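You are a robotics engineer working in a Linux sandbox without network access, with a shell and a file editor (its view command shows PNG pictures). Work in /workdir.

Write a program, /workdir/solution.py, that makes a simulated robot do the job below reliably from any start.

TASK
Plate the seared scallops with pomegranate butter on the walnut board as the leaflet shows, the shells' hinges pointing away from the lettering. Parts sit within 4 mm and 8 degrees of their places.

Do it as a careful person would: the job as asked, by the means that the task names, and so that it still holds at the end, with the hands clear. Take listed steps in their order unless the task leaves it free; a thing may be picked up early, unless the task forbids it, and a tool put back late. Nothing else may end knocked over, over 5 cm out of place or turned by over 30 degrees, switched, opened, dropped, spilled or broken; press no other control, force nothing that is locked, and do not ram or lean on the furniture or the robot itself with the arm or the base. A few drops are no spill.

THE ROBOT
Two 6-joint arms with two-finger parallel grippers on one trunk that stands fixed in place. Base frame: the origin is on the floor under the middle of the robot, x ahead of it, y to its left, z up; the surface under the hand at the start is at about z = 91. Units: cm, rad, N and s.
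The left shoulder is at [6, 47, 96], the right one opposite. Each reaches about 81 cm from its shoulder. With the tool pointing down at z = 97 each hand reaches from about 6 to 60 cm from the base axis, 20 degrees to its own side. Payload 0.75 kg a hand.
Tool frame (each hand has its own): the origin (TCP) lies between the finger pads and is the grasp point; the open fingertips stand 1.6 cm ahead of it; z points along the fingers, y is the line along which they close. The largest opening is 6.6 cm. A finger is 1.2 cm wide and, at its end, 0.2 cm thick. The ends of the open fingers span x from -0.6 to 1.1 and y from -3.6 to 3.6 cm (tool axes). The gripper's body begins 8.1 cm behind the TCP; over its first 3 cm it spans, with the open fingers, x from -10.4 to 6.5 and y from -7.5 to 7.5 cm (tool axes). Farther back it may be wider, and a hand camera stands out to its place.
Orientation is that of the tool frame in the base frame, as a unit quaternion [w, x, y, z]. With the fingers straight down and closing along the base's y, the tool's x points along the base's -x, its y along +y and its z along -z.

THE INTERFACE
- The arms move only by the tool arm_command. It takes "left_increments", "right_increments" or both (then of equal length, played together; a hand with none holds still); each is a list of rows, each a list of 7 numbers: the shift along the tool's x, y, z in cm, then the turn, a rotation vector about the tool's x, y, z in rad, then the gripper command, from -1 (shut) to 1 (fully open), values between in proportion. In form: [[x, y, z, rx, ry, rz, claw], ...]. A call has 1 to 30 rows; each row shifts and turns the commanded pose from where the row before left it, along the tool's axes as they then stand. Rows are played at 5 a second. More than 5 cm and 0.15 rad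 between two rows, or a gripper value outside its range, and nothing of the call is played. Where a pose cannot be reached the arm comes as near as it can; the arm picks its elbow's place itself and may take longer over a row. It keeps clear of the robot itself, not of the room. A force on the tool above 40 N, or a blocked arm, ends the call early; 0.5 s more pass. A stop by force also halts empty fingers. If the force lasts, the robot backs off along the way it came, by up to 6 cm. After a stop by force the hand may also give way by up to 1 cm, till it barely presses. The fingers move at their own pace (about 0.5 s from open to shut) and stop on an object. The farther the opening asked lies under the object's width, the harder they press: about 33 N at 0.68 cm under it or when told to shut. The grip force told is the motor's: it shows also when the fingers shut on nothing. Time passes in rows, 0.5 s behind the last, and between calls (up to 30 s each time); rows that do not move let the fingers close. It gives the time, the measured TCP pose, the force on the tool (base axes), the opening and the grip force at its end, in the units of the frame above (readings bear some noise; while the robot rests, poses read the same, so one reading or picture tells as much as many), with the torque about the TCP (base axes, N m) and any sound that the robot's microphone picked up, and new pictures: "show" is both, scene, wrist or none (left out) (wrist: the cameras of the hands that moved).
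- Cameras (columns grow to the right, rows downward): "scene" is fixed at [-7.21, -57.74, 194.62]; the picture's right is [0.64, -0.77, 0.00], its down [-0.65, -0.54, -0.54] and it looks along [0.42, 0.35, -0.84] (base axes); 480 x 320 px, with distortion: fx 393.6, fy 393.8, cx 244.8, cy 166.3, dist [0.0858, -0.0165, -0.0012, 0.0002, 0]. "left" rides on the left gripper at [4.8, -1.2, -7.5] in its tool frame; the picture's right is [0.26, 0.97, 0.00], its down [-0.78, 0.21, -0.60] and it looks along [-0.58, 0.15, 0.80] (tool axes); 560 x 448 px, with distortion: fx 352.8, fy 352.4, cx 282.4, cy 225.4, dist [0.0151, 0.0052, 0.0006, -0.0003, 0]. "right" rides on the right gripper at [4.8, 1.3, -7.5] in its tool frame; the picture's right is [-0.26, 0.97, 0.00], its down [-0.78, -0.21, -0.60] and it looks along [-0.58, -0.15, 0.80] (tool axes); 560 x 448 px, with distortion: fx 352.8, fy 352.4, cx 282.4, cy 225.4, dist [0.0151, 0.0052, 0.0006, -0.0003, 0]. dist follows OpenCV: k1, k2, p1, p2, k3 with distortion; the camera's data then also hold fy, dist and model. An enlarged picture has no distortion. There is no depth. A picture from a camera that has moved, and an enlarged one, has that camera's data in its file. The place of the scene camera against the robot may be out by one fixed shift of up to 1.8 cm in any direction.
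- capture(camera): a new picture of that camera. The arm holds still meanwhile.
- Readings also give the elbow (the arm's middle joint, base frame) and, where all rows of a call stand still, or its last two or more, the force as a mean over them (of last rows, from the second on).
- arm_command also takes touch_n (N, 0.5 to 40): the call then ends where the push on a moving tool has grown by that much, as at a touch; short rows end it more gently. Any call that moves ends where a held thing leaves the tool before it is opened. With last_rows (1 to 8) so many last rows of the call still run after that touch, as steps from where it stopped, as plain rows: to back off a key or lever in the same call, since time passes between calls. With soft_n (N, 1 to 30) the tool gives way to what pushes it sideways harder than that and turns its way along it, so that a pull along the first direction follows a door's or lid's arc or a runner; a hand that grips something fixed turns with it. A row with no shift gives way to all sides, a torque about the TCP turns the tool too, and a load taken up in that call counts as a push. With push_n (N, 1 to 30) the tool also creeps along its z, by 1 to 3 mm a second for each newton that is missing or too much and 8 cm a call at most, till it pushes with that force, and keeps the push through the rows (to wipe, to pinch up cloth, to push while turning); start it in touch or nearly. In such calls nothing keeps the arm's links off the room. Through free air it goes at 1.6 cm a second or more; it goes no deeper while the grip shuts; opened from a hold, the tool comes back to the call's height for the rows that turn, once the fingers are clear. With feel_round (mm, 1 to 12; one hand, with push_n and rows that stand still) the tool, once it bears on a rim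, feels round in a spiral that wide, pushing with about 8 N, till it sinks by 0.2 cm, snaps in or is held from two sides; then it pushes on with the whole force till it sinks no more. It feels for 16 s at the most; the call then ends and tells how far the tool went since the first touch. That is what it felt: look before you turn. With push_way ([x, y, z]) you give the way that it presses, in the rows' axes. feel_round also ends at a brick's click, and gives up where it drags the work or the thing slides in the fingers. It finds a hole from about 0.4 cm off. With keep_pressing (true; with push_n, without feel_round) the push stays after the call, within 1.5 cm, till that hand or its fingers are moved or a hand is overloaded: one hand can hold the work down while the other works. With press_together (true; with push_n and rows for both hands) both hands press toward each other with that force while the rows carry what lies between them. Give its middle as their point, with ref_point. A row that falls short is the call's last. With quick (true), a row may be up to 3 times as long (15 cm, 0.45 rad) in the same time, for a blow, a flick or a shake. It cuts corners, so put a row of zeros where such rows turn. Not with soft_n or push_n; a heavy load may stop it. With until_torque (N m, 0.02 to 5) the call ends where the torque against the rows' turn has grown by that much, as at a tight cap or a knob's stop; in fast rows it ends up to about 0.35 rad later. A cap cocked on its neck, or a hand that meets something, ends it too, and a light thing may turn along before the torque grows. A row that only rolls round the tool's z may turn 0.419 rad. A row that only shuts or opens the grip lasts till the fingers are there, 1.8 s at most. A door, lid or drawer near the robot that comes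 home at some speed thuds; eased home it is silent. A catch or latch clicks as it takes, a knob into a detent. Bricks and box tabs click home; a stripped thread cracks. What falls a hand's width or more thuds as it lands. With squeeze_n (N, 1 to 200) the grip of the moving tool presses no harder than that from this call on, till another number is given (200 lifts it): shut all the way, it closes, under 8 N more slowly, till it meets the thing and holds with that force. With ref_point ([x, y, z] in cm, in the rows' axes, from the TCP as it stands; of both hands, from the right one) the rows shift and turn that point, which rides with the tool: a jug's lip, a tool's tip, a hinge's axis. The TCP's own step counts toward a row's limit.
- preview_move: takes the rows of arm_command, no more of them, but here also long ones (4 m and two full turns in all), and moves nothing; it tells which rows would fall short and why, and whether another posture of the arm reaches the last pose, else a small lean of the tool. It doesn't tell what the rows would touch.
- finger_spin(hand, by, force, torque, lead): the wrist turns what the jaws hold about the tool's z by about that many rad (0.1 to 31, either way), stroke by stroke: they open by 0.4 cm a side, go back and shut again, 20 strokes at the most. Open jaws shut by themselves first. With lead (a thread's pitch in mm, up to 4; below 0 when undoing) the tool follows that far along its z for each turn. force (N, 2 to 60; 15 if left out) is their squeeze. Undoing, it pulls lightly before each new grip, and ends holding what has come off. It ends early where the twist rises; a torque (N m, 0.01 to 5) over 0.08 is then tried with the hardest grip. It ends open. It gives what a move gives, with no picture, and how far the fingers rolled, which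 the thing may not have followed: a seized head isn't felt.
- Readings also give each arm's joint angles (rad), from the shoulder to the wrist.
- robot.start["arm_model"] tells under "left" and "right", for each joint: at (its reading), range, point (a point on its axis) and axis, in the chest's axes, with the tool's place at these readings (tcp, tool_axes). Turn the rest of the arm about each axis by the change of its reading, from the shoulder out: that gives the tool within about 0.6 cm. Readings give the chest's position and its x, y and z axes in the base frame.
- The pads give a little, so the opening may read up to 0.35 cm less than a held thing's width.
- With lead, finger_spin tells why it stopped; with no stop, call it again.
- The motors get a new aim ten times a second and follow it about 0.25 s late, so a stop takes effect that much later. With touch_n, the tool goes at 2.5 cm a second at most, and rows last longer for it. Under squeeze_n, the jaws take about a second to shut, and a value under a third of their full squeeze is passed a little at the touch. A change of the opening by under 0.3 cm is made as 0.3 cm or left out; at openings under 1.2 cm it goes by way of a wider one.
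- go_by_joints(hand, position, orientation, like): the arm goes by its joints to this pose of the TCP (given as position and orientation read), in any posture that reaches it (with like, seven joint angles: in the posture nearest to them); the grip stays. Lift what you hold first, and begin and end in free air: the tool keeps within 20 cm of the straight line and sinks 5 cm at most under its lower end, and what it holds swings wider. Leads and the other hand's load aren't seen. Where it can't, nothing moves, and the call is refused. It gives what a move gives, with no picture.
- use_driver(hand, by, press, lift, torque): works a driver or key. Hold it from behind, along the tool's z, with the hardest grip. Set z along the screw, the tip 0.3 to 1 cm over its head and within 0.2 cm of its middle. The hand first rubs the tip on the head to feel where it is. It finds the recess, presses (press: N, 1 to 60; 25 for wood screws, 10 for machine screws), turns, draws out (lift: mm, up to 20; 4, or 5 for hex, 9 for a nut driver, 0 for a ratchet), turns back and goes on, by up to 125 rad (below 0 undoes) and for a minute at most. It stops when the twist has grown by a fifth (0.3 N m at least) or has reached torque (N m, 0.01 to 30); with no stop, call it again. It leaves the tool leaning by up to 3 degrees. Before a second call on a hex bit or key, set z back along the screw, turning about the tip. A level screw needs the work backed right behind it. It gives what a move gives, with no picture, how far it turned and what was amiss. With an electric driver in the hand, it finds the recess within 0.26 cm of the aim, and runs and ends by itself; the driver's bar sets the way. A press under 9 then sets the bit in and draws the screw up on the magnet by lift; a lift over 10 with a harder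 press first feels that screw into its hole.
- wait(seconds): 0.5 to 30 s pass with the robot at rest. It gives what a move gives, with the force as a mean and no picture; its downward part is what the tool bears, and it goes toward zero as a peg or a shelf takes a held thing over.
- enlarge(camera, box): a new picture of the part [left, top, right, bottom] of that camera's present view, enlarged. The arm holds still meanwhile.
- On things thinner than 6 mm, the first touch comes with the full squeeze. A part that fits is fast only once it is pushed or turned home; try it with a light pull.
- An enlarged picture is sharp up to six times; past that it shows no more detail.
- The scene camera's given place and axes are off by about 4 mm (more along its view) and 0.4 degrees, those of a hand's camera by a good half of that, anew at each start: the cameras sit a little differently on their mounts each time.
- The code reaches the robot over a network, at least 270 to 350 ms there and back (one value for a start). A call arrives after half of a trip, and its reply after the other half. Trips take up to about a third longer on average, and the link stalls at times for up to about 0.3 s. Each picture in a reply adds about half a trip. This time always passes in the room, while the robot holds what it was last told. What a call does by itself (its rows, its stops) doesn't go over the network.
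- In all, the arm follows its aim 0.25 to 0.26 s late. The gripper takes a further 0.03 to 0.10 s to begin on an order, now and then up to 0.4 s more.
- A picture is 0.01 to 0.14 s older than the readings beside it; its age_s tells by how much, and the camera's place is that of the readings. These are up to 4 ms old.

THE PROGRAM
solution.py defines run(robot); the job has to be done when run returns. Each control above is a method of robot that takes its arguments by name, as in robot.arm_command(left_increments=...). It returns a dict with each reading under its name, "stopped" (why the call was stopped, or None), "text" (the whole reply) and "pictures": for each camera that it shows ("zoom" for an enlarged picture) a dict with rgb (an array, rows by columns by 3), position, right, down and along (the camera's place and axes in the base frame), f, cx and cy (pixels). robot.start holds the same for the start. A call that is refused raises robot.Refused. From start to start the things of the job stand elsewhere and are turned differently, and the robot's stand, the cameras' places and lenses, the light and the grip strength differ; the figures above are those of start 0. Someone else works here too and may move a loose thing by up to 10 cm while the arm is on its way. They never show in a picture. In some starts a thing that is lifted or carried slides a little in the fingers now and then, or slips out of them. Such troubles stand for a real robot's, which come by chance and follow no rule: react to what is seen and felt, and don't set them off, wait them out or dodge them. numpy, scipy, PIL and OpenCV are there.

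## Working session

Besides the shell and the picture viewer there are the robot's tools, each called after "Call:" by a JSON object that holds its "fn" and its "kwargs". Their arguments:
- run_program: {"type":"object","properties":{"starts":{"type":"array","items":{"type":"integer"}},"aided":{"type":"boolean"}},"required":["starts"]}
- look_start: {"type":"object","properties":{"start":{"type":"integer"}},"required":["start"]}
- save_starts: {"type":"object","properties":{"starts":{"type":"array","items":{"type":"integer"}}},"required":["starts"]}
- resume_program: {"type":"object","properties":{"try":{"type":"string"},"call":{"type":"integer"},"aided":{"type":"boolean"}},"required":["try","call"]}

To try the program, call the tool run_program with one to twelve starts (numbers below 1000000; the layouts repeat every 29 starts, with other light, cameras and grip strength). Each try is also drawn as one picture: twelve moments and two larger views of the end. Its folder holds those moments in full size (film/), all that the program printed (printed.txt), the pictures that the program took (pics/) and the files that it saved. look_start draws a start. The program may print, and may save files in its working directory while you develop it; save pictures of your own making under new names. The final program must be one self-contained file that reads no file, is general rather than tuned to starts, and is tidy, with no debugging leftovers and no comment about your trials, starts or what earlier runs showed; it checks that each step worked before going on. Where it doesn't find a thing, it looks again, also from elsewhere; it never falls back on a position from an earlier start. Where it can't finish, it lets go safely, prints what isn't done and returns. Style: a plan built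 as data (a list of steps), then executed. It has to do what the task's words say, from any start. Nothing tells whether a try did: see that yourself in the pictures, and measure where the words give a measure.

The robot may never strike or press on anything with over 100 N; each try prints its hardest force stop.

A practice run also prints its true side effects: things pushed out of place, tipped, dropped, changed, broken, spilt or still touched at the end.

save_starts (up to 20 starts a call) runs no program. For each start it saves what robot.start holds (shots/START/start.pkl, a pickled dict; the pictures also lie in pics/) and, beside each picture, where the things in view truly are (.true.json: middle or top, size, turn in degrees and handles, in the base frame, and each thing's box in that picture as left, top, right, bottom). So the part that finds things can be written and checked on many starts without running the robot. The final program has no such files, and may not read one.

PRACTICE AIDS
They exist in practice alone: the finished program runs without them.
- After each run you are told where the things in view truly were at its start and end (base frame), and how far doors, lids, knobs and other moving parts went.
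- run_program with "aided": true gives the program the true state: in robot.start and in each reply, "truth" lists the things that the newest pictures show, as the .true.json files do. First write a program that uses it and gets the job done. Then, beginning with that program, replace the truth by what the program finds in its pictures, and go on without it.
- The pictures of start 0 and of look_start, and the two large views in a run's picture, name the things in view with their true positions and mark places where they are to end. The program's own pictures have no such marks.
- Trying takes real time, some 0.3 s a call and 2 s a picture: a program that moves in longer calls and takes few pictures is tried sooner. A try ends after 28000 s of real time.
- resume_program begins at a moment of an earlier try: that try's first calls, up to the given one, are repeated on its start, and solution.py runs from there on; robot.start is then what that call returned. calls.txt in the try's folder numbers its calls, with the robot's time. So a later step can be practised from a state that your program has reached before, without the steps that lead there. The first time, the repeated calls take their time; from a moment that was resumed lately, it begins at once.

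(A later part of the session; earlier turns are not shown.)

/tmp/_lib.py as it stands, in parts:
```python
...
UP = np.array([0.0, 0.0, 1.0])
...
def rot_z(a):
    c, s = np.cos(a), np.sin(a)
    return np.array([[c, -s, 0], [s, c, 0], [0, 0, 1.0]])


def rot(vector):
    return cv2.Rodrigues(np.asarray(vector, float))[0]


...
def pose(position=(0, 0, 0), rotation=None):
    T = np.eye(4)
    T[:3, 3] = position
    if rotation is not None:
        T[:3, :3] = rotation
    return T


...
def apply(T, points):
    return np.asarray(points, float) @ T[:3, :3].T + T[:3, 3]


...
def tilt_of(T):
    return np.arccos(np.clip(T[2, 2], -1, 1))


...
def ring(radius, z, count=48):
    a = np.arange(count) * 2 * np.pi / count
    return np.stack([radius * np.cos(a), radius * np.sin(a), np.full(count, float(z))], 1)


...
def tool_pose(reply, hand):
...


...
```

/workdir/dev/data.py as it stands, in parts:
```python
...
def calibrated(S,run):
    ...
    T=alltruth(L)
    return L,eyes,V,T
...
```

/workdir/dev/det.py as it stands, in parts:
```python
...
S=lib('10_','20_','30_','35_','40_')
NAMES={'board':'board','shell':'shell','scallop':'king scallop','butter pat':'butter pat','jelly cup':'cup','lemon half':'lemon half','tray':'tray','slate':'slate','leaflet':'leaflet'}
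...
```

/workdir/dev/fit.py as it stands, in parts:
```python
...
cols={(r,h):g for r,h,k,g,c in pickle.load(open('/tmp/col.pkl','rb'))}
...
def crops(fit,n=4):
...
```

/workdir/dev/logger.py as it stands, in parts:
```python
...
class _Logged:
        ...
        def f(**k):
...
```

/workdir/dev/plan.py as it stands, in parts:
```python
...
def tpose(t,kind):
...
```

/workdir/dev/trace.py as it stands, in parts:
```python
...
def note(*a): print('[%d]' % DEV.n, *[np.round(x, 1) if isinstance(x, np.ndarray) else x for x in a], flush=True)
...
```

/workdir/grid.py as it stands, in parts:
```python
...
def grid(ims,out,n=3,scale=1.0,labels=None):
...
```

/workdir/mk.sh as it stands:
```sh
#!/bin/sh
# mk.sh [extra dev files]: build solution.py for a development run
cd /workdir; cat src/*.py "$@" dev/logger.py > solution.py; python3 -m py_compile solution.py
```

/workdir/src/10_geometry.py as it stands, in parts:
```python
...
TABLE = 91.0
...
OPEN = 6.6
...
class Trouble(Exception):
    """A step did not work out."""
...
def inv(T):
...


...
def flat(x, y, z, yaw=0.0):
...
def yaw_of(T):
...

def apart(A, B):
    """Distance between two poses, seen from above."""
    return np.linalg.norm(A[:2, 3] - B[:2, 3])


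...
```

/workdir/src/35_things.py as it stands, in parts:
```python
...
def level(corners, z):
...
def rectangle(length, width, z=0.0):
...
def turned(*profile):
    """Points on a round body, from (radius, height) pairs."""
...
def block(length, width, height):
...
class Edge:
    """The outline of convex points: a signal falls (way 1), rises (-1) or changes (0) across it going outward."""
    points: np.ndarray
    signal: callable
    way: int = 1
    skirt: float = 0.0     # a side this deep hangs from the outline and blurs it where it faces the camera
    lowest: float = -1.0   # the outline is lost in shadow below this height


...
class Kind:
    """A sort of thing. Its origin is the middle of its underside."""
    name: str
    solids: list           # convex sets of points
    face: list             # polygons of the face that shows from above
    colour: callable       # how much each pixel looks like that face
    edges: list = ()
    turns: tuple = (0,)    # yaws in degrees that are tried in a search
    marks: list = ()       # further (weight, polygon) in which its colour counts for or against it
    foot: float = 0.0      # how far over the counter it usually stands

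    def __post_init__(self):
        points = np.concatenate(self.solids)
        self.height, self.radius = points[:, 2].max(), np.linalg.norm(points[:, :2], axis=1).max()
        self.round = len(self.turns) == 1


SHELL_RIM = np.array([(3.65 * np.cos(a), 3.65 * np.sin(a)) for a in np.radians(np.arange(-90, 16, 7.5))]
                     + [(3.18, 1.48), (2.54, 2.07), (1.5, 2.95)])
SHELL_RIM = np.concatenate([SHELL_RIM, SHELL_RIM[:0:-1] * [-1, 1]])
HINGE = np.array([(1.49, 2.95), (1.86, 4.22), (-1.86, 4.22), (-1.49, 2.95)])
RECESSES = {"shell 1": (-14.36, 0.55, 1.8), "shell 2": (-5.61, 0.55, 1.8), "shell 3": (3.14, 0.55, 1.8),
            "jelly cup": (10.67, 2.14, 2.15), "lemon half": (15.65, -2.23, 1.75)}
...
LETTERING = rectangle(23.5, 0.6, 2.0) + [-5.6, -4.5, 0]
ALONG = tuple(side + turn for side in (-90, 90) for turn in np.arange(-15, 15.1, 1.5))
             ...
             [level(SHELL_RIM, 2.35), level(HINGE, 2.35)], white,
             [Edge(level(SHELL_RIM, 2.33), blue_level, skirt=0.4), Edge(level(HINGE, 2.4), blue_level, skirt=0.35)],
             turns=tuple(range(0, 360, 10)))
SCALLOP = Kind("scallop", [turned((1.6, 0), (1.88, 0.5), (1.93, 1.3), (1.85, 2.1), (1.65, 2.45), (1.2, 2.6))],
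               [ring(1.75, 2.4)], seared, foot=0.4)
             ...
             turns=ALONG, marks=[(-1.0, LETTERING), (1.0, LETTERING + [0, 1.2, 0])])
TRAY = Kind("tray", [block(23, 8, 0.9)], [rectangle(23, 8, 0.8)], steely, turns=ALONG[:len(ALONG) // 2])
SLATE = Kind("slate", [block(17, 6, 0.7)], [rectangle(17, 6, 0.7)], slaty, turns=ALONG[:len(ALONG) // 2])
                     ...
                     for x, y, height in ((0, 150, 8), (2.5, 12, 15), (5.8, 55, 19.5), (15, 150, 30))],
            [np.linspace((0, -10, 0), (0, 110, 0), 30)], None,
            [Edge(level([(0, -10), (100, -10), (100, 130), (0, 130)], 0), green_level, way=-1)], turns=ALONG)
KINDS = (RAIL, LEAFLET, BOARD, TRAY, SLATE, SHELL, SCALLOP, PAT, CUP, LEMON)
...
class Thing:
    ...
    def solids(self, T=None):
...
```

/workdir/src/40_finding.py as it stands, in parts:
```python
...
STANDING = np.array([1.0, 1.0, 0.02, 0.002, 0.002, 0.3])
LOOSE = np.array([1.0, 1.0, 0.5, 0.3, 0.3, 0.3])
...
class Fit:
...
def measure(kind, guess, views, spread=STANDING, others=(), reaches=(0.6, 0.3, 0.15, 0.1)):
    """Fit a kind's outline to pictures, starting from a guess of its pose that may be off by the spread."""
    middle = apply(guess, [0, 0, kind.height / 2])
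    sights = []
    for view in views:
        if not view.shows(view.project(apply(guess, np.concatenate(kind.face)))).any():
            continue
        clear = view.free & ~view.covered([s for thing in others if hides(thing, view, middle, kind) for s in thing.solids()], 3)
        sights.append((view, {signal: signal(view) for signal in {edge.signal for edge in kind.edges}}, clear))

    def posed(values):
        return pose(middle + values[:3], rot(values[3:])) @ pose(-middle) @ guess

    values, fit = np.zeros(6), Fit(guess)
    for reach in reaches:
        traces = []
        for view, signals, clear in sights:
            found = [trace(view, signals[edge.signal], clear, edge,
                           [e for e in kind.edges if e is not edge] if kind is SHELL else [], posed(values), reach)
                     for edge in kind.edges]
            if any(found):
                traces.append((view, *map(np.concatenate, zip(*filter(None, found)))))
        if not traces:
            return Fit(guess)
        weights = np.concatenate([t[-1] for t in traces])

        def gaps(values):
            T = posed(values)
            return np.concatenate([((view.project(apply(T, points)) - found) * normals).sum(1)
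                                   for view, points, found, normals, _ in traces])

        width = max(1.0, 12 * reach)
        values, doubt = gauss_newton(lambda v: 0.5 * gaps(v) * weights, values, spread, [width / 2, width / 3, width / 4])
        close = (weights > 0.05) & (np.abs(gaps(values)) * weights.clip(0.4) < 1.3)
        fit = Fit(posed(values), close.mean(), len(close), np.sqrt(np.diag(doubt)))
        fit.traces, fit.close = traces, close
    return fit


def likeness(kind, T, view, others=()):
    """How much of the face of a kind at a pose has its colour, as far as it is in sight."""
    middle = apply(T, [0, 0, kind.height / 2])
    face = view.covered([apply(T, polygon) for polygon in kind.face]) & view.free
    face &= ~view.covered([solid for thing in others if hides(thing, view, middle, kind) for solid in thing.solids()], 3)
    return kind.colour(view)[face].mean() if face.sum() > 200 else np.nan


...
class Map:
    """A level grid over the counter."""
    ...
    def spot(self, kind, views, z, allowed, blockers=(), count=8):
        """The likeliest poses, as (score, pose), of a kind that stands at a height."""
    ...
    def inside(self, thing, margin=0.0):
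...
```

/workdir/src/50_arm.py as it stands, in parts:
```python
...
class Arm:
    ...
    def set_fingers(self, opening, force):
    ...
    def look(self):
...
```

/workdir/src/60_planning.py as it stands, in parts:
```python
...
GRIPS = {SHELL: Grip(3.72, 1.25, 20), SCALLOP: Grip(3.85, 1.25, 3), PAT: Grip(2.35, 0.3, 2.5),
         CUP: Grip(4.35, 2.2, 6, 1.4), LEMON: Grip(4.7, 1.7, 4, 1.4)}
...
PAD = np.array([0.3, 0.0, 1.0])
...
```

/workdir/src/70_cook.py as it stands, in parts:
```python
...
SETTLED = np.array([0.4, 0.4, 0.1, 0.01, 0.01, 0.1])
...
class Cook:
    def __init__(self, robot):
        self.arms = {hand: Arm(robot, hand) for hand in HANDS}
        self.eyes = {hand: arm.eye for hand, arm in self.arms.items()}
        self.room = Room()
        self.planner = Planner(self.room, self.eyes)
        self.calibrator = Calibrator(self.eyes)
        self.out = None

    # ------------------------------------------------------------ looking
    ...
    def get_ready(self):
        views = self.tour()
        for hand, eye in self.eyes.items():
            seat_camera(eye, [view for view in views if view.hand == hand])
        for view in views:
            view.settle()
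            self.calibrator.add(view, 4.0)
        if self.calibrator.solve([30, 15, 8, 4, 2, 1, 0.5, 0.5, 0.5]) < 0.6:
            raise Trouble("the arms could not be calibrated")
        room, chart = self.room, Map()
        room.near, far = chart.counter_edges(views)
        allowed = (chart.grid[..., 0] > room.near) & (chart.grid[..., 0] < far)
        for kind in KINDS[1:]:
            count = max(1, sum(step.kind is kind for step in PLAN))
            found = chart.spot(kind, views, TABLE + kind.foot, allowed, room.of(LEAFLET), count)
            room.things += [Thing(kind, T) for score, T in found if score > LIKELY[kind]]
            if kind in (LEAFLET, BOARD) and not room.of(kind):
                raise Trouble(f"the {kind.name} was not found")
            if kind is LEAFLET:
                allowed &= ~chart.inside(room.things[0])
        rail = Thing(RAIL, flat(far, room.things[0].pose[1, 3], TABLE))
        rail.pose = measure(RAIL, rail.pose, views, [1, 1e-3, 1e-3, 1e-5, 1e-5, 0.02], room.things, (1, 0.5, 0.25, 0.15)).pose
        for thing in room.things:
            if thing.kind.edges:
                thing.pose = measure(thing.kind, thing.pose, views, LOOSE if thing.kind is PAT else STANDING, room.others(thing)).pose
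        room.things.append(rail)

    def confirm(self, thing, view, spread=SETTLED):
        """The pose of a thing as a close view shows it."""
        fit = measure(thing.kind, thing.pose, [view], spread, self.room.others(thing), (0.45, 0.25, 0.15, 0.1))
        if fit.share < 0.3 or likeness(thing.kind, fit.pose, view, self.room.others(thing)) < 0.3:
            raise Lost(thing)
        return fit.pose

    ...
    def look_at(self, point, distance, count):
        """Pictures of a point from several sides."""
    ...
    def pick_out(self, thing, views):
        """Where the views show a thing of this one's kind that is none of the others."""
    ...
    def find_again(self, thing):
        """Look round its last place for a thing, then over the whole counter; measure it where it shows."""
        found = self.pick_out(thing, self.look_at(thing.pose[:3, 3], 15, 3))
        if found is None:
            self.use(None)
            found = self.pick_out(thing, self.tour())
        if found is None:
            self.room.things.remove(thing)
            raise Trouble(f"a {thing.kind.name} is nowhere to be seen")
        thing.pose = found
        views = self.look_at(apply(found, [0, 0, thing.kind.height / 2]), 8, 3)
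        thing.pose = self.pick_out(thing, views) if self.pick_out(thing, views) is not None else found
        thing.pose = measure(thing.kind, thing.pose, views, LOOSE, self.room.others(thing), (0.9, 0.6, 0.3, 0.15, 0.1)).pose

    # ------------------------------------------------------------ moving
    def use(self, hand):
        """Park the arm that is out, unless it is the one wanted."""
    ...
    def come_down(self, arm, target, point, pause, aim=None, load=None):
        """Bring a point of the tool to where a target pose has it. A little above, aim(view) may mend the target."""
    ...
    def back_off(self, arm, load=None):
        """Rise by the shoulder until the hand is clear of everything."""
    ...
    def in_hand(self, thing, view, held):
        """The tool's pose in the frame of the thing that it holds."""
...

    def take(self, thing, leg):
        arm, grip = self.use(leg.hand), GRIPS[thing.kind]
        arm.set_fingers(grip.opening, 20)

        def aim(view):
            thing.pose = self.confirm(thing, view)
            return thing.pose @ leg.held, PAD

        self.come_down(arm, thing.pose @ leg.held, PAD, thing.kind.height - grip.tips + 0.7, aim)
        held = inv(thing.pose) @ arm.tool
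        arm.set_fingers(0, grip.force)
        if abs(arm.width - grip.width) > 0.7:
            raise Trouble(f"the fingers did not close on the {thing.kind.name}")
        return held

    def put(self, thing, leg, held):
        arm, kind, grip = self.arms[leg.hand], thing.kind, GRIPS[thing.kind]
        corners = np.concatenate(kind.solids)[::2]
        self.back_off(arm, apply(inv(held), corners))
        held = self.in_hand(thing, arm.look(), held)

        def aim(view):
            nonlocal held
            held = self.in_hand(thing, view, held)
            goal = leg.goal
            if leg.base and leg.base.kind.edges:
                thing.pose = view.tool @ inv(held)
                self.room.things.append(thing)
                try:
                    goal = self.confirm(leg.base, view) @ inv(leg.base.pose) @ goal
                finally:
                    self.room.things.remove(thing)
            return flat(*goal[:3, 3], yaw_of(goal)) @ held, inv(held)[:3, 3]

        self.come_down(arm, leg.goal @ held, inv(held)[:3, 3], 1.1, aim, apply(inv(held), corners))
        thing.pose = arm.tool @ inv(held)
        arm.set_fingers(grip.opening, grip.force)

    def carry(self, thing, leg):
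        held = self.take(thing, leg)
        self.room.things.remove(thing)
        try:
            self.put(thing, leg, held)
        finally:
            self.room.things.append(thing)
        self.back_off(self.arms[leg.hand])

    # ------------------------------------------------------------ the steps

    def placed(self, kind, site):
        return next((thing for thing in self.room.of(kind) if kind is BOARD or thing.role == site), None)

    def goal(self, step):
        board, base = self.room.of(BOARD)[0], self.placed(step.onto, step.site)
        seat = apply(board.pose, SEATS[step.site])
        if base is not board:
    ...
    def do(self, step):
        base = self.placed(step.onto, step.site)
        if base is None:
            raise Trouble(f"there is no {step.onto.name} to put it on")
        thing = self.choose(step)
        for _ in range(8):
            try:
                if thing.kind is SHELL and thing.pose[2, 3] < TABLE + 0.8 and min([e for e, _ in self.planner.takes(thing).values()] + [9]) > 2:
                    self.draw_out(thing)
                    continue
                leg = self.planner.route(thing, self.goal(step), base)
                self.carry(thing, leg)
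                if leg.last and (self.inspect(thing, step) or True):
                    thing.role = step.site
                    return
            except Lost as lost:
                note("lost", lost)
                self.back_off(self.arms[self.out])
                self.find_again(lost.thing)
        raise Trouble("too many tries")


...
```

```bash
cd /workdir && wc -l solution.py src/*.py; grep -v "^  File\|^    [a-z~^]*[ ~^(]" runs/012_start8/printed.txt | head -50; grep fit runs/012_start8/printed.txt | tail -12; ls runs/012_start8/fits; python3 grid.py view/a.png 3 0.85 runs/012_start8/fits/*
```

```text
  1605 solution.py
   175 src/10_geometry.py
   135 src/20_views.py
   119 src/30_calibrate.py
   191 src/35_things.py
   204 src/40_finding.py
   128 src/50_arm.py
   216 src/60_planning.py
   368 src/70_cook.py
  3141 total
    fit1 get_ready rail at [ 50.9 -22.8  91. ] d [-3.  0. -0.] r [-0.  -0.  -0.3] tilt 0.0 share 0.73 n 1132 like -1.00 doubt [0.2 0.  0. ]
    fit2 get_ready board at [43.08 14.03 90.93] d [ 0.8  0.3 -0.7] r [ 0.1  0.1 -0.7] tilt 0.1 share 0.88 n 3019 like -1.00 doubt [0.1 0.1 0.1]
    fit3 get_ready shell at [43.25 39.81 91.03] d [0.5 0.1 0.3] r [-0.   0.  -0.3] tilt 0.0 share 0.99 n 710 like -1.00 doubt [0.1 0.1 0.1]
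    fit4 get_ready shell at [42.04 58.99 91.01] d [ 0.4 -0.1  0.1] r [-0.  -0.  -4.4] tilt 0.0 share 1.00 n 551 like -1.00 doubt [0.1 0.1 0.2]
    fit5 get_ready shell at [29.75 42.63 91.02] d [-0.5  0.3  0.2] r [-0.   0.  -1.6] tilt 0.0 share 0.92 n 441 like -1.00 doubt [0.1 0.1 0.2]
    fit6 get_ready scallop at [28.3  28.78 91.4 ] d [ 1.  -0.2  0. ] r [-0.   0.   3.6] tilt 0.0 share 0.64 n 157 like -1.00 doubt [0.2 0.2 0.2]
    fit7 get_ready scallop at [28.39 21.51 91.4 ] d [ 1.9 -0.9  0. ] r [-0.  -0.  -5.4] tilt 0.0 share 0.62 n 123 like -1.00 doubt [0.2 0.3 0.2]
    fit8 get_ready scallop at [28.36 14.32 91.41] d [ 1.6 -0.8  0.1] r [0.  0.  4.6] tilt 0.0 share 0.66 n 163 like -1.00 doubt [0.2 0.3 0.2]
    fit9 get_ready butter pat at [33.81 -0.57 91.25] d [ 2.1  0.3 -0.5] r [ -1.5 -10.1  24.6] tilt 10.1 share 0.42 n 157 like -1.00 doubt [0.5 0.5 0.7]
    fit10 get_ready butter pat at [ 36.97 -15.5   90.99] d [ 1.7 -1.  -3.1] r [-0.9 -1.3 12.5] tilt 1.6 share 0.98 n 234 like -1.00 doubt [0.4 0.4 0.7]
    fit11 get_ready butter pat at [24.45 -1.18 90.98] d [ 0.5  2.2 -3.2] r [ 2.  -2.  32.7] tilt 2.7 share 0.77 n 115 like -1.00 doubt [0.7 0.6 0.9]
    fit12 get_ready jelly cup at [ 46.12 -13.84  90.98] d [-2.8  1.6 -0.2] r [ 0.  -0.   5.6] tilt 0.0 share 0.92 n 692 like -1.00 doubt [0.2 0.1 0.2]
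    fit13 get_ready lemon half at [ 28.87 -17.7   91.  ] d [ 0.7 -1.   0. ] r [ 0.   0.  -0.3] tilt 0.0 share 1.00 n 436 like -1.00 doubt [0.2 0.2 0.2]
[50] STEP shell shell 1
[50] carry shell left cost 1.5 last at [46.8 41.8 94.1] span 39 h 29 t 21 -> at [47.9 28.3 95.6] span 43 h 0 t 22
[58]   sink err z mm 1.3 at [46.97, 41.8, 95.02]
    fit14 confirm shell at [43.21 39.8  91.02] d [-0.5 -0.  -0. ] r [ 0.   0.  -0.1] tilt 0.0 share 0.87 n 61 like 0.96 doubt [0.5 0.6 0.7]
[60]   sink err z mm 0.2 at [47.04, 41.79, 93.85]
[61]   sink err z mm -0.5 at [46.95, 41.82, 92.98]
[62] fingers 0 -> 3.68 19.2
   [call 63] stopped in row 7 (left hand): the held thing left the tool; the commanded pose is now the measured one []
Traceback (most recent call last):
<run_path>.Trouble: the left arm was stopped: stopped in row 7 (left hand): the held thing left the tool; the commanded pose is now the measured one
real s 75 calls 63
Traceback (most recent call last):
<run_path>.Trouble: the left arm was stopped: stopped in row 7 (left hand): the held thing left the tool; the commanded pose is now the measured one
    fit3 get_ready shell at [43.25 39.81 91.03] d [0.5 0.1 0.3] r [-0.   0.  -0.3] tilt 0.0 share 0.99 n 710 like -1.00 doubt [0.1 0.1 0.1]
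    fit4 get_ready shell at [42.04 58.99 91.01] d [ 0.4 -0.1  0.1] r [-0.  -0.  -4.4] tilt 0.0 share 1.00 n 551 like -1.00 doubt [0.1 0.1 0.2]
    fit5 get_ready shell at [29.75 42.63 91.02] d [-0.5  0.3  0.2] r [-0.   0.  -1.6] tilt 0.0 share 0.92 n 441 like -1.00 doubt [0.1 0.1 0.2]
    fit6 get_ready scallop at [28.3  28.78 91.4 ] d [ 1.  -0.2  0. ] r [-0.   0.   3.6] tilt 0.0 share 0.64 n 157 like -1.00 doubt [0.2 0.2 0.2]
    fit7 get_ready scallop at [28.39 21.51 91.4 ] d [ 1.9 -0.9  0. ] r [-0.  -0.  -5.4] tilt 0.0 share 0.62 n 123 like -1.00 doubt [0.2 0.3 0.2]
    fit8 get_ready scallop at [28.36 14.32 91.41] d [ 1.6 -0.8  0.1] r [0.  0.  4.6] tilt 0.0 share 0.66 n 163 like -1.00 doubt [0.2 0.3 0.2]
    fit9 get_ready butter pat at [33.81 -0.57 91.25] d [ 2.1  0.3 -0.5] r [ -1.5 -10.1  24.6] tilt 10.1 share 0.42 n 157 like -1.00 doubt [0.5 0.5 0.7]
    fit10 get_ready butter pat at [ 36.97 -15.5   90.99] d [ 1.7 -1.  -3.1] r [-0.9 -1.3 12.5] tilt 1.6 share 0.98 n 234 like -1.00 doubt [0.4 0.4 0.7]
    fit11 get_ready butter pat at [24.45 -1.18 90.98] d [ 0.5  2.2 -3.2] r [ 2.  -2.  32.7] tilt 2.7 share 0.77 n 115 like -1.00 doubt [0.7 0.6 0.9]
    fit12 get_ready jelly cup at [ 46.12 -13.84  90.98] d [-2.8  1.6 -0.2] r [ 0.  -0.   5.6] tilt 0.0 share 0.92 n 692 like -1.00 doubt [0.2 0.1 0.2]
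    fit13 get_ready lemon half at [ 28.87 -17.7   91.  ] d [ 0.7 -1.   0. ] r [ 0.   0.  -0.3] tilt 0.0 share 1.00 n 436 like -1.00 doubt [0.2 0.2 0.2]
    fit14 confirm shell at [43.21 39.8  91.02] d [-0.5 -0.  -0. ] r [ 0.   0.  -0.1] tilt 0.0 share 0.87 n 61 like 0.96 doubt [0.5 0.6 0.7]
014_0_confirm.jpg
```

View /workdir/view/a.png

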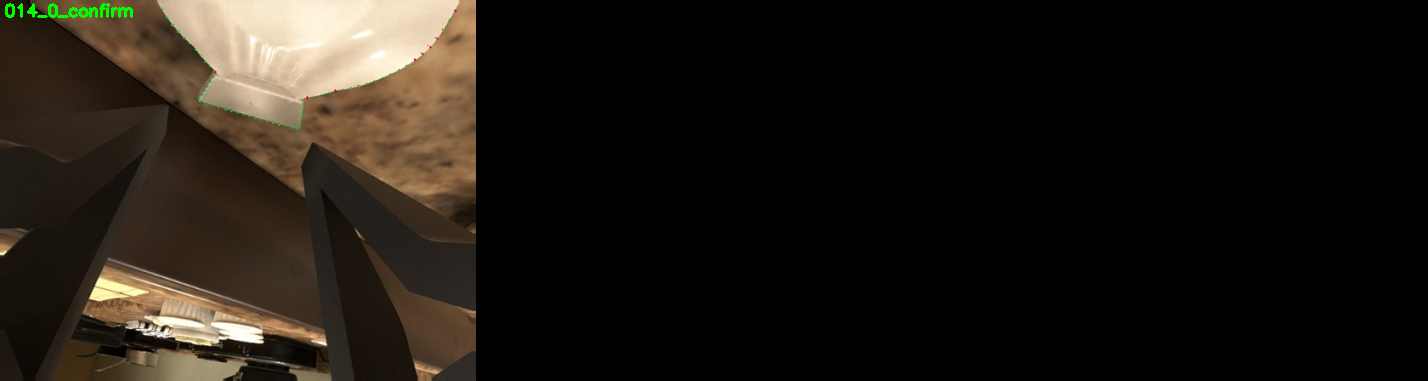

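```bash
cd /workdir && tail -5 runs/012_start8/calls.txt | cut -c1-200; cat > dev/x1.py <<'E'
def run(robot):
    R=tool_pose(robot.start,'left')[:3,:3]; up=R.T@UP
    r=robot.arm_command(left_increments=[[0,0,0,0,0,0,-1]],show='wrist')
    for i in range(8):
        r=robot.arm_command(left_increments=[[*map(float,up*.35),0,0,0,-1]]*2,show='wrist')
        print(r['left_position'],r['left_width'],r['left_grasp_force'],[(t['centre'],t['yaw'],t['tilt']) for t in r['truth'] if 'shell' in t['name'] and t['centre'][1]<45 and t['centre'][0]>40])
E
./mk.sh dev/x1.py
```

```text
59 168.1 s capture
60 170.5 s arm_command
61 172.6 s arm_command
62 174.5 s arm_command
63 178.0 s arm_command
```

Call:
{"fn": "resume_program", "kwargs": {"try": "012_start8", "call": 62, "aided": true}}

```text
start 8: the program ran to its end; ended at 188 s after 9 calls; force stops 0; side effects: none; picture: runs/013_start8/film.png
truly, at the start (base frame, cm): walnut serving board middle [43.3, 14.3, 92.0], turned -90.0 degrees; shell dish middle [43.7, 40.2, 92.2], turned -60.0 degrees; seared king scallop middle [28.5, 29.0, 92.7], turned -90.0 degrees; pomegranate butter pat middle [34.1, -0.3, 92.1], turned -15.0 degrees; shell dish middle [30.2, 42.9, 92.2], turned -71.0 degrees; seared king scallop middle [28.6, 21.8, 92.7], turned -20.0 degrees; pomegranate butter pat middle [37.4, -15.2, 91.6], turned -171.0 degrees; shell dish middle [42.4, 59.4, 92.2], turned -54.0 degrees; seared king scallop middle [28.6, 14.6, 92.7], turned 50.0 degrees; pomegranate butter pat middle [24.8, -1.0, 91.6], turned 134.0 degrees; pomegranate jelly cup middle [46.6, -13.5, 92.8], turned 44.0 degrees; lemon half middle [29.3, -17.4, 92.5], turned -65.0 degrees; butter slate middle [30.5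, -4.3, 91.3], turned -90.0 degrees; steel resting tray middle [28.6, 21.8, 91.4], turned -90.0 degrees; measuring jug middle [62.5, -21.0, 98.2], turned 20.0 degrees; leaflet middle [38.2, -44.3, 104.3], turned -93.0 degrees
truly, at the end (base frame, cm): walnut serving board middle [43.3, 14.3, 92.0], turned -90.0 degrees; shell dish middle [44.6, 40.9, 92.2], turned -64.0 degrees; seared king scallop middle [28.5, 29.0, 92.7], turned -90.0 degrees; pomegranate butter pat middle [34.1, -0.3, 92.1], turned -15.0 degrees; shell dish middle [30.2, 42.9, 92.2], turned -71.0 degrees; pomegranate butter pat middle [37.4, -15.2, 91.6], turned -171.0 degrees; shell dish middle [42.4, 59.4, 92.2], turned -54.0 degrees; seared king scallop middle [28.6, 14.6, 92.7], turned 50.0 degrees; pomegranate butter pat middle [24.8, -1.0, 91.6], turned 134.0 degrees; pomegranate jelly cup middle [46.6, -13.5, 92.8], turned 44.0 degrees; lemon half middle [29.3, -17.4, 92.5], turned -65.0 degrees; pepper mill middle [73.9, 42.8, 97.9], turned -90.0 degrees; steel resting tray middle [28.6, 21.8, 91.4], turned -90.0 degrees; salt mill middle [74.1, 36.2, 97.9], turned -90.0 degrees; leaflet middle [38.2, -44.3, 104.3], turned -93.0 degrees; pepper mill head middle [73.9, 42.8, 107.5], turned to -0.0 degrees (shut 0.0, open 360.0)
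truly, parts that move: salt mill head turns from 0 (shut) to 360 (open) degrees: 0 at the start, 0 to 0 on the way, 0 at the end; pepper mill head turns from 0 (shut) to 360 (open) degrees: -0 at the start, -0 to -0 on the way, -0 at the end
[47.08, 41.7, 94.4] 3.68 19.2 [([43.5, 40.3, 92.3], -61.0, 1)]
[47.11, 41.71, 94.8] 3.68 19.6 [([43.5, 40.3, 92.7], -61.0, 1)]
[47.07, 41.71, 95.35] 3.68 19.2 [([43.4, 40.2, 93.3], -61.0, 2)]
[47.07, 41.69, 95.98] 3.68 19.3 [([43.4, 40.2, 93.9], -61.0, 2)]
[47.19, 41.63, 96.72] 3.81 0.0 [([44.3, 40.8, 92.6], -64.0, 15)]
   [call 7] stopped in row 1 (left hand): the held thing left the tool; the commanded pose is now the measured one []
[47.19, 41.64, 96.87] 0.06 0.0 [([44.6, 40.9, 92.2], -64.0, 0)]
[47.07, 41.68, 97.02] 0.06 0.0 [([44.6, 40.9, 92.2], -64.0, 0)]
[47.05, 41.65, 97.38] 0.06 0.0 [([44.6, 40.9, 92.2], -64.0, 0)]
real s 10 calls 9
```

```bash
cd /workdir && python3 - <<'E'
s=open('src/40_finding.py').read()
s=s.replace("sights.append((view, {signal: signal(view) for signal in {edge.signal for edge in kind.edges}}, clear))","sights.append((view, kind.signal(view), clear))")
s=s.replace("for view, signals, clear in sights:","for view, signal, clear in sights:").replace("signals[edge.signal]","signal")
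a=s.index("    def posed(values):"); b=s.index("def likeness(")
s=s[:a]+'''    starts = [np.zeros(6)]
    if kind is PAT and spread[3] > 0.2:
        starts += [np.r_[0, 0, 0.15, 0.45 * axis] for axis in ring(1, 0, 6)]
    return max((fit_outline(kind, guess, sights, start, spread, reaches) for start in starts), key=lambda fit: fit.share)


def fit_outline(kind, guess, sights, values, spread, reaches):
    middle = apply(guess, [0, 0, kind.height / 2])

    def posed(values):
        return pose(middle + values[:3], rot(values[3:5] @ np.eye(3)[:2]) @ rot_z(values[5])) @ pose(-middle) @ guess

'''+s[s.index("    values, fit = np.zeros(6), Fit(guess)"):]
s=s.replace("    values, fit = np.zeros(6), Fit(guess)\n","    fit = Fit(guess)\n").replace("clear))\n\n    starts","clear))\n    starts")
s=s.replace("gaps(v) * weights, values, spread, [","gaps(v) * weights, values, spread * np.r_[[1] * 5, 1e-3 if kind.round else 1],\n                                     [")
open('src/40_finding.py','w').write(s)
s=open('src/35_things.py').read()
s=s.replace("    signal: callable\n    way: int = 1","    way: int = 1").replace("a signal falls","its kind's signal falls")
s=s.replace("    edges: list = ()\n","    signal: callable = None\n    edges: list = ()\n")
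s=s.replace("white,\n             [Edge(level(SHELL_RIM, 2.33), blue_level, skirt=0.4), Edge(level(HINGE, 2.4), blue_level, skirt=0.35)]","white, blue_level,\n             [Edge(level(SHELL_RIM, 2.33), skirt=0.4), Edge(level(HINGE, 2.4), skirt=0.35)]")
a=s.index("SCALLOP = Kind"); b=s.index("TRAY = Kind")
s=s[:a]+'''SCALLOP_BODY = turned((1.6, 0), (1.88, 0.5), (1.93, 1.3), (1.85, 2.1), (1.65, 2.45), (1.2, 2.6))
SCALLOP = Kind("scallop", [SCALLOP_BODY], [ring(1.75, 2.4)], seared, matt_darkness,
               [Edge(SCALLOP_BODY, lowest=0.9)], foot=0.4)
PAT = Kind("butter pat", [turned((1.16, 0), (1.16, 1.2))], [ring(1.15, 1.1)], butter, pink_level,
           [Edge(ring(1.14, 1.17), skirt=0.05)], foot=0.3)
CUP = Kind("jelly cup", [turned((2.0, 0), (2.2, 3.7))], [ring(1.6, 3.1)], jelly, green_level,
           [Edge(ring(2.2, 3.7), skirt=0.05), Edge(ring(1.93, 3.7), way=-1)])
LEMON = Kind("lemon half", [turned((0.9, 0), (1.6, 0.7), (2.15, 1.7), (2.35, 2.7), (2.33, 3.0))],
             [ring(2.3, 2.95)], lemony, green_level, [Edge(ring(2.33, 3.0), skirt=0.05)])
BOARD = Kind("board", [block(38, 11.5, 2)], [rectangle(38, 11.5, 2)], wood, green_level,
             [Edge(rectangle(38, 11.5, 2), way=0, skirt=0.1)]
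             + [Edge(ring(r, 2) + [u, v, 0], way=-1) for u, v, r in RECESSES.values()],
             turns=ALONG, marks=[(-1.0, LETTERING), (1.0, LETTERING + [0, 1.2, 0])])
'''+s[b:]
s=s.replace("30)], None,\n","30)], None, green_level,\n").replace("0), green_level, way=-1)], turns=ALONG)","0), way=-1)], turns=ALONG)")
open('src/35_things.py','w').write(s)
E
cat > dev/pat.py <<'E'
import sys; sys.path.insert(0,'/workdir/dev')
from fit import *
ims=[]
for run in sys.argv[1:]:
    L,eyes,VV,T=calibrated(S,run); V=VV[:22]; M=S.Map()
    for h in eyes: eyes[h].counter=cols[run,h]
    ok=M.grid[...,0]>22; lf=[S.Thing(S.LEAFLET,tpose([t for t in T if 'leaflet' in t['name']][0],S.LEAFLET))]; ok&=~M.inside(lf[0]); ok&=M.grid[...,0]<lf[0].pose[0,3]+22
    oth=lf+[S.Thing(k,tpose(t,k)) for k in (S.CUP,S.LEMON,S.SCALLOP) for t in T if NAMES[k.name] in t['name']]
    for sc,P in M.spot(S.PAT,V,91.3,ok,lf,3):
        t=min([t for t in T if 'butter pat' in t['name']],key=lambda t:np.hypot(*(P[:2,3]-t['centre'][:2]))); o=''
        for edges in ([S.Edge(S.ring(1.14,1.17),skirt=.05)],[S.Edge(S.ring(1.14,1.17),skirt=.05),S.Edge(S.PAT.solids[0])],[S.Edge(S.ring(1.14,1.17),way=0,skirt=.05)]):
            S.PAT.edges=edges; t0=time.time(); f=S.measure(S.PAT,P,V,S.LOOSE,oth)
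            o+=' | dz %4.1f tilt %4.1f share %.2f t%.1f'%((S.apply(f.pose,[0,0,.6])[2]-t['centre'][2])*10,np.degrees(S.tilt_of(f.pose)),f.share,time.time()-t0)
            if len(edges)==1 and edges[0].way and f.share<.65: ims+=crops(f,6)
        print(run,t['tilt'],o)
grid(ims[:30],'view/a.png',6)
E
python3 dev/pat.py runs/009_*
```

```text
runs/009_start1 26  | dz  0.2 tilt 19.6 share 0.68 t0.2 | dz  0.2 tilt 22.8 share 0.81 t0.4 | dz  0.2 tilt 19.9 share 0.70 t0.2
runs/009_start1 0  | dz  0.3 tilt  6.9 share 0.79 t0.1 | dz  0.5 tilt  7.1 share 0.75 t0.2 | dz  0.3 tilt  6.9 share 0.79 t0.1
runs/009_start1 0  | dz  0.1 tilt  4.7 share 0.84 t0.2 | dz  0.1 tilt  5.5 share 0.78 t0.4 | dz  0.1 tilt  4.6 share 0.85 t0.2
runs/009_start12 0  | dz -0.1 tilt  4.7 share 0.94 t0.3 | dz  0.1 tilt  3.4 share 0.90 t0.4 | dz -0.1 tilt  4.7 share 0.94 t0.2
runs/009_start12 0  | dz -0.1 tilt  6.2 share 0.83 t0.2 | dz -0.0 tilt  5.4 share 0.82 t0.3 | dz -0.1 tilt  6.2 share 0.83 t0.2
runs/009_start12 0  | dz  0.1 tilt  3.2 share 0.98 t0.3 | dz  0.2 tilt  1.3 share 0.82 t0.4 | dz  0.1 tilt  3.2 share 0.98 t0.3
runs/009_start18 0  | dz  0.3 tilt  2.1 share 0.77 t0.2 | dz  0.3 tilt  1.3 share 0.85 t0.4 | dz  0.3 tilt  2.1 share 0.77 t0.2
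runs/009_start18 0  | dz -0.1 tilt  4.8 share 0.91 t0.2 | dz -0.0 tilt  3.8 share 0.87 t0.3 | dz -0.1 tilt  4.8 share 0.91 t0.2
runs/009_start18 0  | dz -0.0 tilt  3.9 share 0.97 t0.3 | dz  0.2 tilt  3.4 share 0.86 t0.4 | dz -0.0 tilt  3.9 share 0.97 t0.2
runs/009_start21 22  | dz -0.1 tilt 17.1 share 0.78 t0.2 | dz  0.5 tilt 22.2 share 0.81 t0.3 | dz -0.1 tilt 17.1 share 0.77 t0.2
runs/009_start21 0  | dz -0.3 tilt  3.5 share 0.92 t0.1 | dz  0.0 tilt  2.7 share 0.85 t0.2 | dz -0.3 tilt  3.5 share 0.92 t0.1
runs/009_start21 0  | dz -0.2 tilt  2.6 share 0.98 t0.2 | dz -0.2 tilt  1.3 share 0.83 t0.4 | dz -0.2 tilt  2.6 share 0.98 t0.2
runs/009_start23 21  | dz -0.1 tilt 15.8 share 0.92 t0.2 | dz  0.2 tilt 18.0 share 0.88 t0.3 | dz -0.1 tilt 15.8 share 0.92 t0.2
runs/009_start23 0  | dz -0.2 tilt  6.0 share 0.81 t0.2 | dz  0.2 tilt  4.5 share 0.80 t0.2 | dz -0.2 tilt  6.0 share 0.81 t0.2
runs/009_start23 33  | dz  0.6 tilt 27.1 share 0.78 t0.2 | dz  0.8 tilt 30.4 share 0.82 t0.3 | dz  0.6 tilt 27.1 share 0.78 t0.2
runs/009_start27 0  | dz -0.2 tilt  5.0 share 0.70 t0.3 | dz  0.2 tilt  4.8 share 0.81 t0.4 | dz -0.2 tilt  5.0 share 0.70 t0.3
runs/009_start27 0  | dz  0.2 tilt  4.7 share 0.88 t0.1 | dz -0.3 tilt  5.6 share 0.84 t0.2 | dz  0.2 tilt  4.7 share 0.88 t0.1
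runs/009_start27 0  | dz -0.2 tilt  4.0 share 0.94 t0.1 | dz -0.2 tilt  4.0 share 0.86 t0.1 | dz -0.1 tilt  4.1 share 0.96 t0.1Traceback (most recent call last):
  File "/workdir/dev/pat.py", line 16, in <module>
    grid(ims[:30],'view/a.png',6)
    ~~~~^^^^^^^^^^^^^^^^^^^^^^^^^
  File "/workdir/grid.py", line 6, in grid
    h=max(i.shape[0] for i in ims); w=max(i.shape[1] for i in ims)
ValueError: max() iterable argument is empty
```

View /workdir/view/a.png

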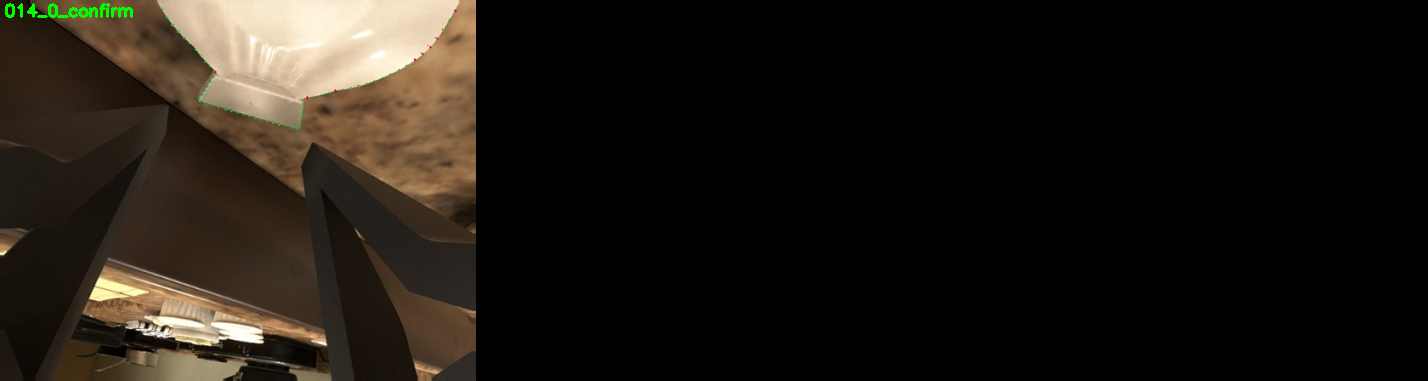

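```bash
cd /workdir && python3 - <<'E'
s=open('src/35_things.py').read()
s=s.replace('''PAT = Kind("butter pat", [turned((1.16, 0), (1.16, 1.2))], [ring(1.15, 1.1)], butter, pink_level,
           [Edge(ring(1.14, 1.17), skirt=0.05)], foot=0.3)''','''PAT_BODY = turned((1.16, 0), (1.16, 1.2))
PAT = Kind("butter pat", [PAT_BODY], [ring(1.15, 1.1)], butter, pink_level,
           [Edge(ring(1.14, 1.17), skirt=0.05), Edge(PAT_BODY)], foot=0.3)''')
open('src/35_things.py','w').write(s)
s=open('src/10_geometry.py').read()
s=s.replace('''def apart(''','''def levelled(T):
    return flat(*T[:3, 3], yaw_of(T))


def apart(''')
open('src/10_geometry.py','w').write(s)
s=open('src/40_finding.py').read()
s=s.replace('''def likeness(''','''def at_rest(kind, T):
    """A measured pose, made level unless the thing plainly leans on something."""
    if tilt_of(T) > np.radians(12):
        return T
    return flat(*apply(T, [0, 0, kind.height * 0.8]) - UP * kind.height * 0.8, yaw_of(T))


def likeness(''')
open('src/40_finding.py','w').write(s)
s=open('src/70_cook.py').read()
s=s.replace('''                thing.pose = measure(thing.kind, thing.pose, views, LOOSE if thing.kind is PAT else STANDING, room.others(thing)).pose
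''','''                fit = measure(thing.kind, thing.pose, views, LOOSE if thing.kind is PAT else STANDING, room.others(thing))
                thing.pose = at_rest(thing.kind, fit.pose)
''')
s=s.replace('''        thing.pose = self.pick_out(thing, views) if self.pick_out(thing, views) is not None else found
        thing.pose = measure(thing.kind, thing.pose, views, LOOSE, self.room.others(thing), (0.9, 0.6, 0.3, 0.15, 0.1)).pose
''','''        guesses = [T for T in (found, self.pick_out(thing, views)) if T is not None]
        fit = max((measure(thing.kind, T, views, LOOSE, self.room.others(thing), (0.9, 0.6, 0.3, 0.15, 0.1)) for T in guesses),
                  key=lambda fit: fit.share)
        thing.pose = at_rest(thing.kind, fit.pose)
''')
a=s.index("    def take(self"); b=s.index("    # ------------------------------------------------------------ the steps")
s=s[:a]+'''    def take(self, thing, leg):
        arm, grip = self.use(leg.hand), GRIPS[thing.kind]
        arm.set_fingers(grip.opening, 20)

        def aim(view):
            thing.pose = self.confirm(thing, view)
            return thing.pose @ leg.held, PAD

        self.come_down(arm, thing.pose @ leg.held, PAD, thing.kind.height - grip.tips + 0.7, aim)
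        self.held = inv(thing.pose) @ arm.tool
        arm.set_fingers(0, grip.force)
        if not self.holds(arm, thing):
            raise Trouble(f"the fingers did not close on the {thing.kind.name}")

    @staticmethod
    def holds(arm, thing):
        return arm.opening == 0 and abs(arm.width - GRIPS[thing.kind].width) < 0.7

    def load(self, thing):
        return apply(inv(self.held), np.concatenate(thing.kind.solids)[::2])

    def put(self, arm, thing, goal, base):
        """Set the held thing down at a goal, which is aimed at anew by the look of its base."""

        def aim(view):
            self.held = self.in_hand(thing, view, self.held)
            seen = goal
            if base and base.kind.edges:
                seen = levelled(self.confirm(base, view, Thing(thing.kind, view.tool @ inv(self.held))) @ inv(base.pose) @ goal)
            return seen @ self.held, inv(self.held)[:3, 3]

        self.back_off(arm, self.load(thing))
        self.held = self.in_hand(thing, arm.look(), self.held)
        self.come_down(arm, goal @ self.held, inv(self.held)[:3, 3], 1.1, aim, self.load(thing))
        arm.set_fingers(GRIPS[thing.kind].opening, GRIPS[thing.kind].force)

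    def carry(self, thing, leg):
        """Take a thing and set it down; if that fails while it is still held, put it back."""
        arm = self.arms[leg.hand]
        self.take(thing, leg)
        self.room.things.remove(thing)
        try:
            self.put(arm, thing, leg.goal, leg.base)
        except Trouble:
            if self.holds(arm, thing):
                self.put(arm, thing, thing.pose, None)
            raise
        finally:
            thing.pose = arm.tool @ inv(self.held)
            self.room.things.append(thing)
        self.back_off(arm)

    def let_go(self):
        """Free the hand that is out, whatever it was doing."""
        if self.out:
            arm = self.arms[self.out]
            arm.set_fingers(max(arm.opening, min(arm.width + 1.2, OPEN)), 20)
            self.back_off(arm)

'''+s[b:]
s=s.replace('''    def confirm(self, thing, view, spread=SETTLED):
        """The pose of a thing as a close view shows it."""
        fit = measure(thing.kind, thing.pose, [view], spread, self.room.others(thing), (0.45, 0.25, 0.15, 0.1))
        if fit.share < 0.3 or likeness(thing.kind, fit.pose, view, self.room.others(thing)) < 0.3:''','''    def confirm(self, thing, view, *carried):
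        """The pose of a thing as a close view shows it."""
        others = self.room.others(thing) + list(carried)
        fit = measure(thing.kind, thing.pose, [view], SETTLED, others, (0.45, 0.25, 0.15, 0.1))
        if fit.share < 0.3 or likeness(thing.kind, fit.pose, view, others) < 0.3:''')
s=s.replace('''            except Lost as lost:
                note("lost", lost)
                self.back_off(self.arms[self.out])
                self.find_again(lost.thing)
''','''            except Trouble as trouble:
                note("TROUBLE", trouble)
                self.let_go()
                for unsure in {thing, trouble.thing if isinstance(trouble, Lost) else thing}:
                    self.find_again(unsure)
''').replace("        self.out = None\n","        self.out = None        # the hand that is not parked\n        self.held = None       # the tool's pose in the frame of the thing that it holds\n")
s=s.replace('''        found = self.pick_out(thing, self.look_at(thing.pose[:3, 3], 15, 3))''','''        thing.pose = flat(*thing.pose[:2, 3], min(thing.pose[2, 3], TABLE + 2), yaw_of(thing.pose))
        found = self.pick_out(thing, self.look_at(thing.pose[:3, 3], 15, 3))''')
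open('src/70_cook.py','w').write(s)
E
./mk.sh dev/trace.py
```

```text
(no output)
```

Call:
{"fn": "run_program", "kwargs": {"starts": [8], "aided": true}}

```text
start 8: the program crashed; ended at 1686 s after 679 calls; force stops 0; side effects: none; picture: runs/014_start8/film.png
truly, at the start (base frame, cm): walnut serving board middle [43.3, 14.3, 92.0], turned -90.0 degrees; shell dish middle [43.7, 40.2, 92.2], turned -60.0 degrees; seared king scallop middle [28.5, 29.0, 92.7], turned -90.0 degrees; pomegranate butter pat middle [34.1, -0.3, 92.1], turned -15.0 degrees; shell dish middle [30.2, 42.9, 92.2], turned -71.0 degrees; seared king scallop middle [28.6, 21.8, 92.7], turned -20.0 degrees; pomegranate butter pat middle [37.4, -15.2, 91.6], turned -171.0 degrees; shell dish middle [42.4, 59.4, 92.2], turned -54.0 degrees; seared king scallop middle [28.6, 14.6, 92.7], turned 50.0 degrees; pomegranate butter pat middle [24.8, -1.0, 91.6], turned 134.0 degrees; pomegranate jelly cup middle [46.6, -13.5, 92.8], turned 44.0 degrees; lemon half middle [29.3, -17.4, 92.5], turned -65.0 degrees; butter slate middle [30.5, -4.3, 91.3], turned -90.0 degrees; steel resting tray middle [28.6, 21.8, 91.4], turned -90.0 degrees; measuring jug middle [62.5, -21.0, 98.2], turned 20.0 degrees; leaflet middle [38.2, -44.3, 104.3], turned -93.0 degrees
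truly, at the end (base frame, cm): walnut serving board middle [43.3, 14.3, 92.0], turned -90.0 degrees; shell dish middle [44.3, 28.6, 94.0], turned -91.0 degrees; seared king scallop middle [28.5, 29.0, 92.7], turned -90.0 degrees; pomegranate butter pat middle [34.1, -0.3, 92.1], turned -15.0 degrees; shell dish middle [30.2, 42.9, 92.2], turned -71.0 degrees; seared king scallop middle [28.6, 21.8, 92.7], turned -20.0 degrees; pomegranate butter pat middle [37.4, -15.2, 91.6], turned -171.0 degrees; shell dish middle [43.6, 59.8, 92.2], turned -58.0 degrees; seared king scallop middle [28.6, 14.6, 92.7], turned 50.0 degrees; pomegranate butter pat middle [24.8, -1.0, 91.6], turned 134.0 degrees; pomegranate jelly cup middle [46.6, -13.5, 92.8], turned 44.0 degrees; lemon half middle [29.3, -17.4, 92.5], turned -65.0 degrees; leaflet middle [38.2, -44.3, 104.3], turned -93.0 degrees; pepper mill middle [73.9, 42.8, 97.9], turned -90.0 degrees; pepper mill head middle [73.9, 42.8, 107.5], turned to -0.0 degrees (shut 0.0, open 360.0); salt mill middle [74.1, 36.2, 97.9], turned -90.0 degrees
truly, parts that move: salt mill head turns from 0 (shut) to 360 (open) degrees: 0 at the start, 0 to 0 on the way, 0 at the end; pepper mill head turns from 0 (shut) to 360 (open) degrees: -0 at the start, -0 to -0 on the way, -0 at the end; steel roll-top box lid turns from 0 (shut) to 78 (open) degrees: -0 at the start, -0 to -0 on the way, -0 at the end
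 0.5] tilt 5.3 share 0.85 n 47 like 0.65 doubt [0.7 0.7 0.5]
[631]   sink err z mm 2.1 at [43.79, 19.77, 93.75]
    fit104 in_hand shell at [43.77 19.76 93.71] d [-0.2 -0.  -0. ] r [ 0.1 -0.6  0.1] tilt 2.2 share 0.85 n 47 like 0.88 doubt [0.8 0.4 0.5]
    fit105 confirm board at [43.14 14.15 90.84] d [0. 0. 0.] r [0. 0. 0.] tilt 0.0 share 0.00 n 0 like 0.91 doubt [inf inf inf]
    fit106 in_hand shell at [43.74 19.72 96.79] d [-0.5  0.   0.3] r [-0.  -0.2  0.3] tilt 6.0 share 0.89 n 47 like 0.88 doubt [1.  0.4 0.6]
[641]   sink err z mm 1.2 at [42.91, 59.4, 92.27]
    fit107 in_hand shell at [43.03 59.38 91.99] d [ 1.   0.6 -2.7] r [ 0.9 -3.6 -0.9] tilt 5.3 share 0.77 n 48 like 0.78 doubt [0.8 0.8 0.7]
[650]   sink err z mm 2.1 at [43.09, 59.45, 92.36]
    fit108 in_hand shell at [43.18 59.46 92.22] d [ 0.6  0.6 -1. ] r [ 0.2 -0.7 -0.2] tilt 2.5 share 0.90 n 50 like 0.87 doubt [0.6 0.6 0.6]
[652]   sink err z mm 1.0 at [43.08, 59.42, 91.15]
[653] TROUBLE the board is not where it was
[655] find again board
    fit109 <genexpr> board at [43.14 14.14 90.83] d [ 1.4  1.4 -0.1] r [-0.2  0.3 -0.7] tilt 0.3 share 0.88 n 266 like 0.96 doubt [0.2 0.3 0.5]
    fit110 <genexpr> board at [43.14 14.14 90.83] d [ 1.4 -0.6 -0.1] r [-0.2  0.3 -0.7] tilt 0.3 share 0.88 n 266 like 0.96 doubt [0.2 0.3 0.5]
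[667] found [43.1 14.1 90.8]
[667] find again shell
    fit111 <genexpr> shell at [43.22 59.4  91.05] d [0.2 0.  0.5] r [0.2 0.8 2.5] tilt 0.8 share 0.98 n 325 like 1.00 doubt [0.1 0.1 0.2]
    fit112 <genexpr> shell at [43.22 59.4  91.05] d [0.2 0.  0.5] r [0.2 0.8 2.5] tilt 0.8 share 0.98 n 325 like 1.00 doubt [0.1 0.1 0.2]
[679] found [43.2 59.4 91.1]
Traceback (most recent call last):
  File "solution.py", line 1642, in run
    try: _run(lg)
         ~~~~^^^^
  File "solution.py", line 1575, in run
    cook.do(step)
    ~~~~~~~^^^^^^
  File "solution.py", line 1567, in do
    raise Trouble("too many tries")
<run_path>.Trouble: too many tries
real s 799 calls 679
Traceback (most recent call last):
  File "solution.py", line 1642, in run
    try: _run(lg)
         ~~~~^^^^
  File "solution.py", line 1575, in run
    cook.do(step)
    ~~~~~~~^^^^^^
  File "solution.py", line 1567, in do
    raise Trouble("too many tries")
<run_path>.Trouble: too many tries
```

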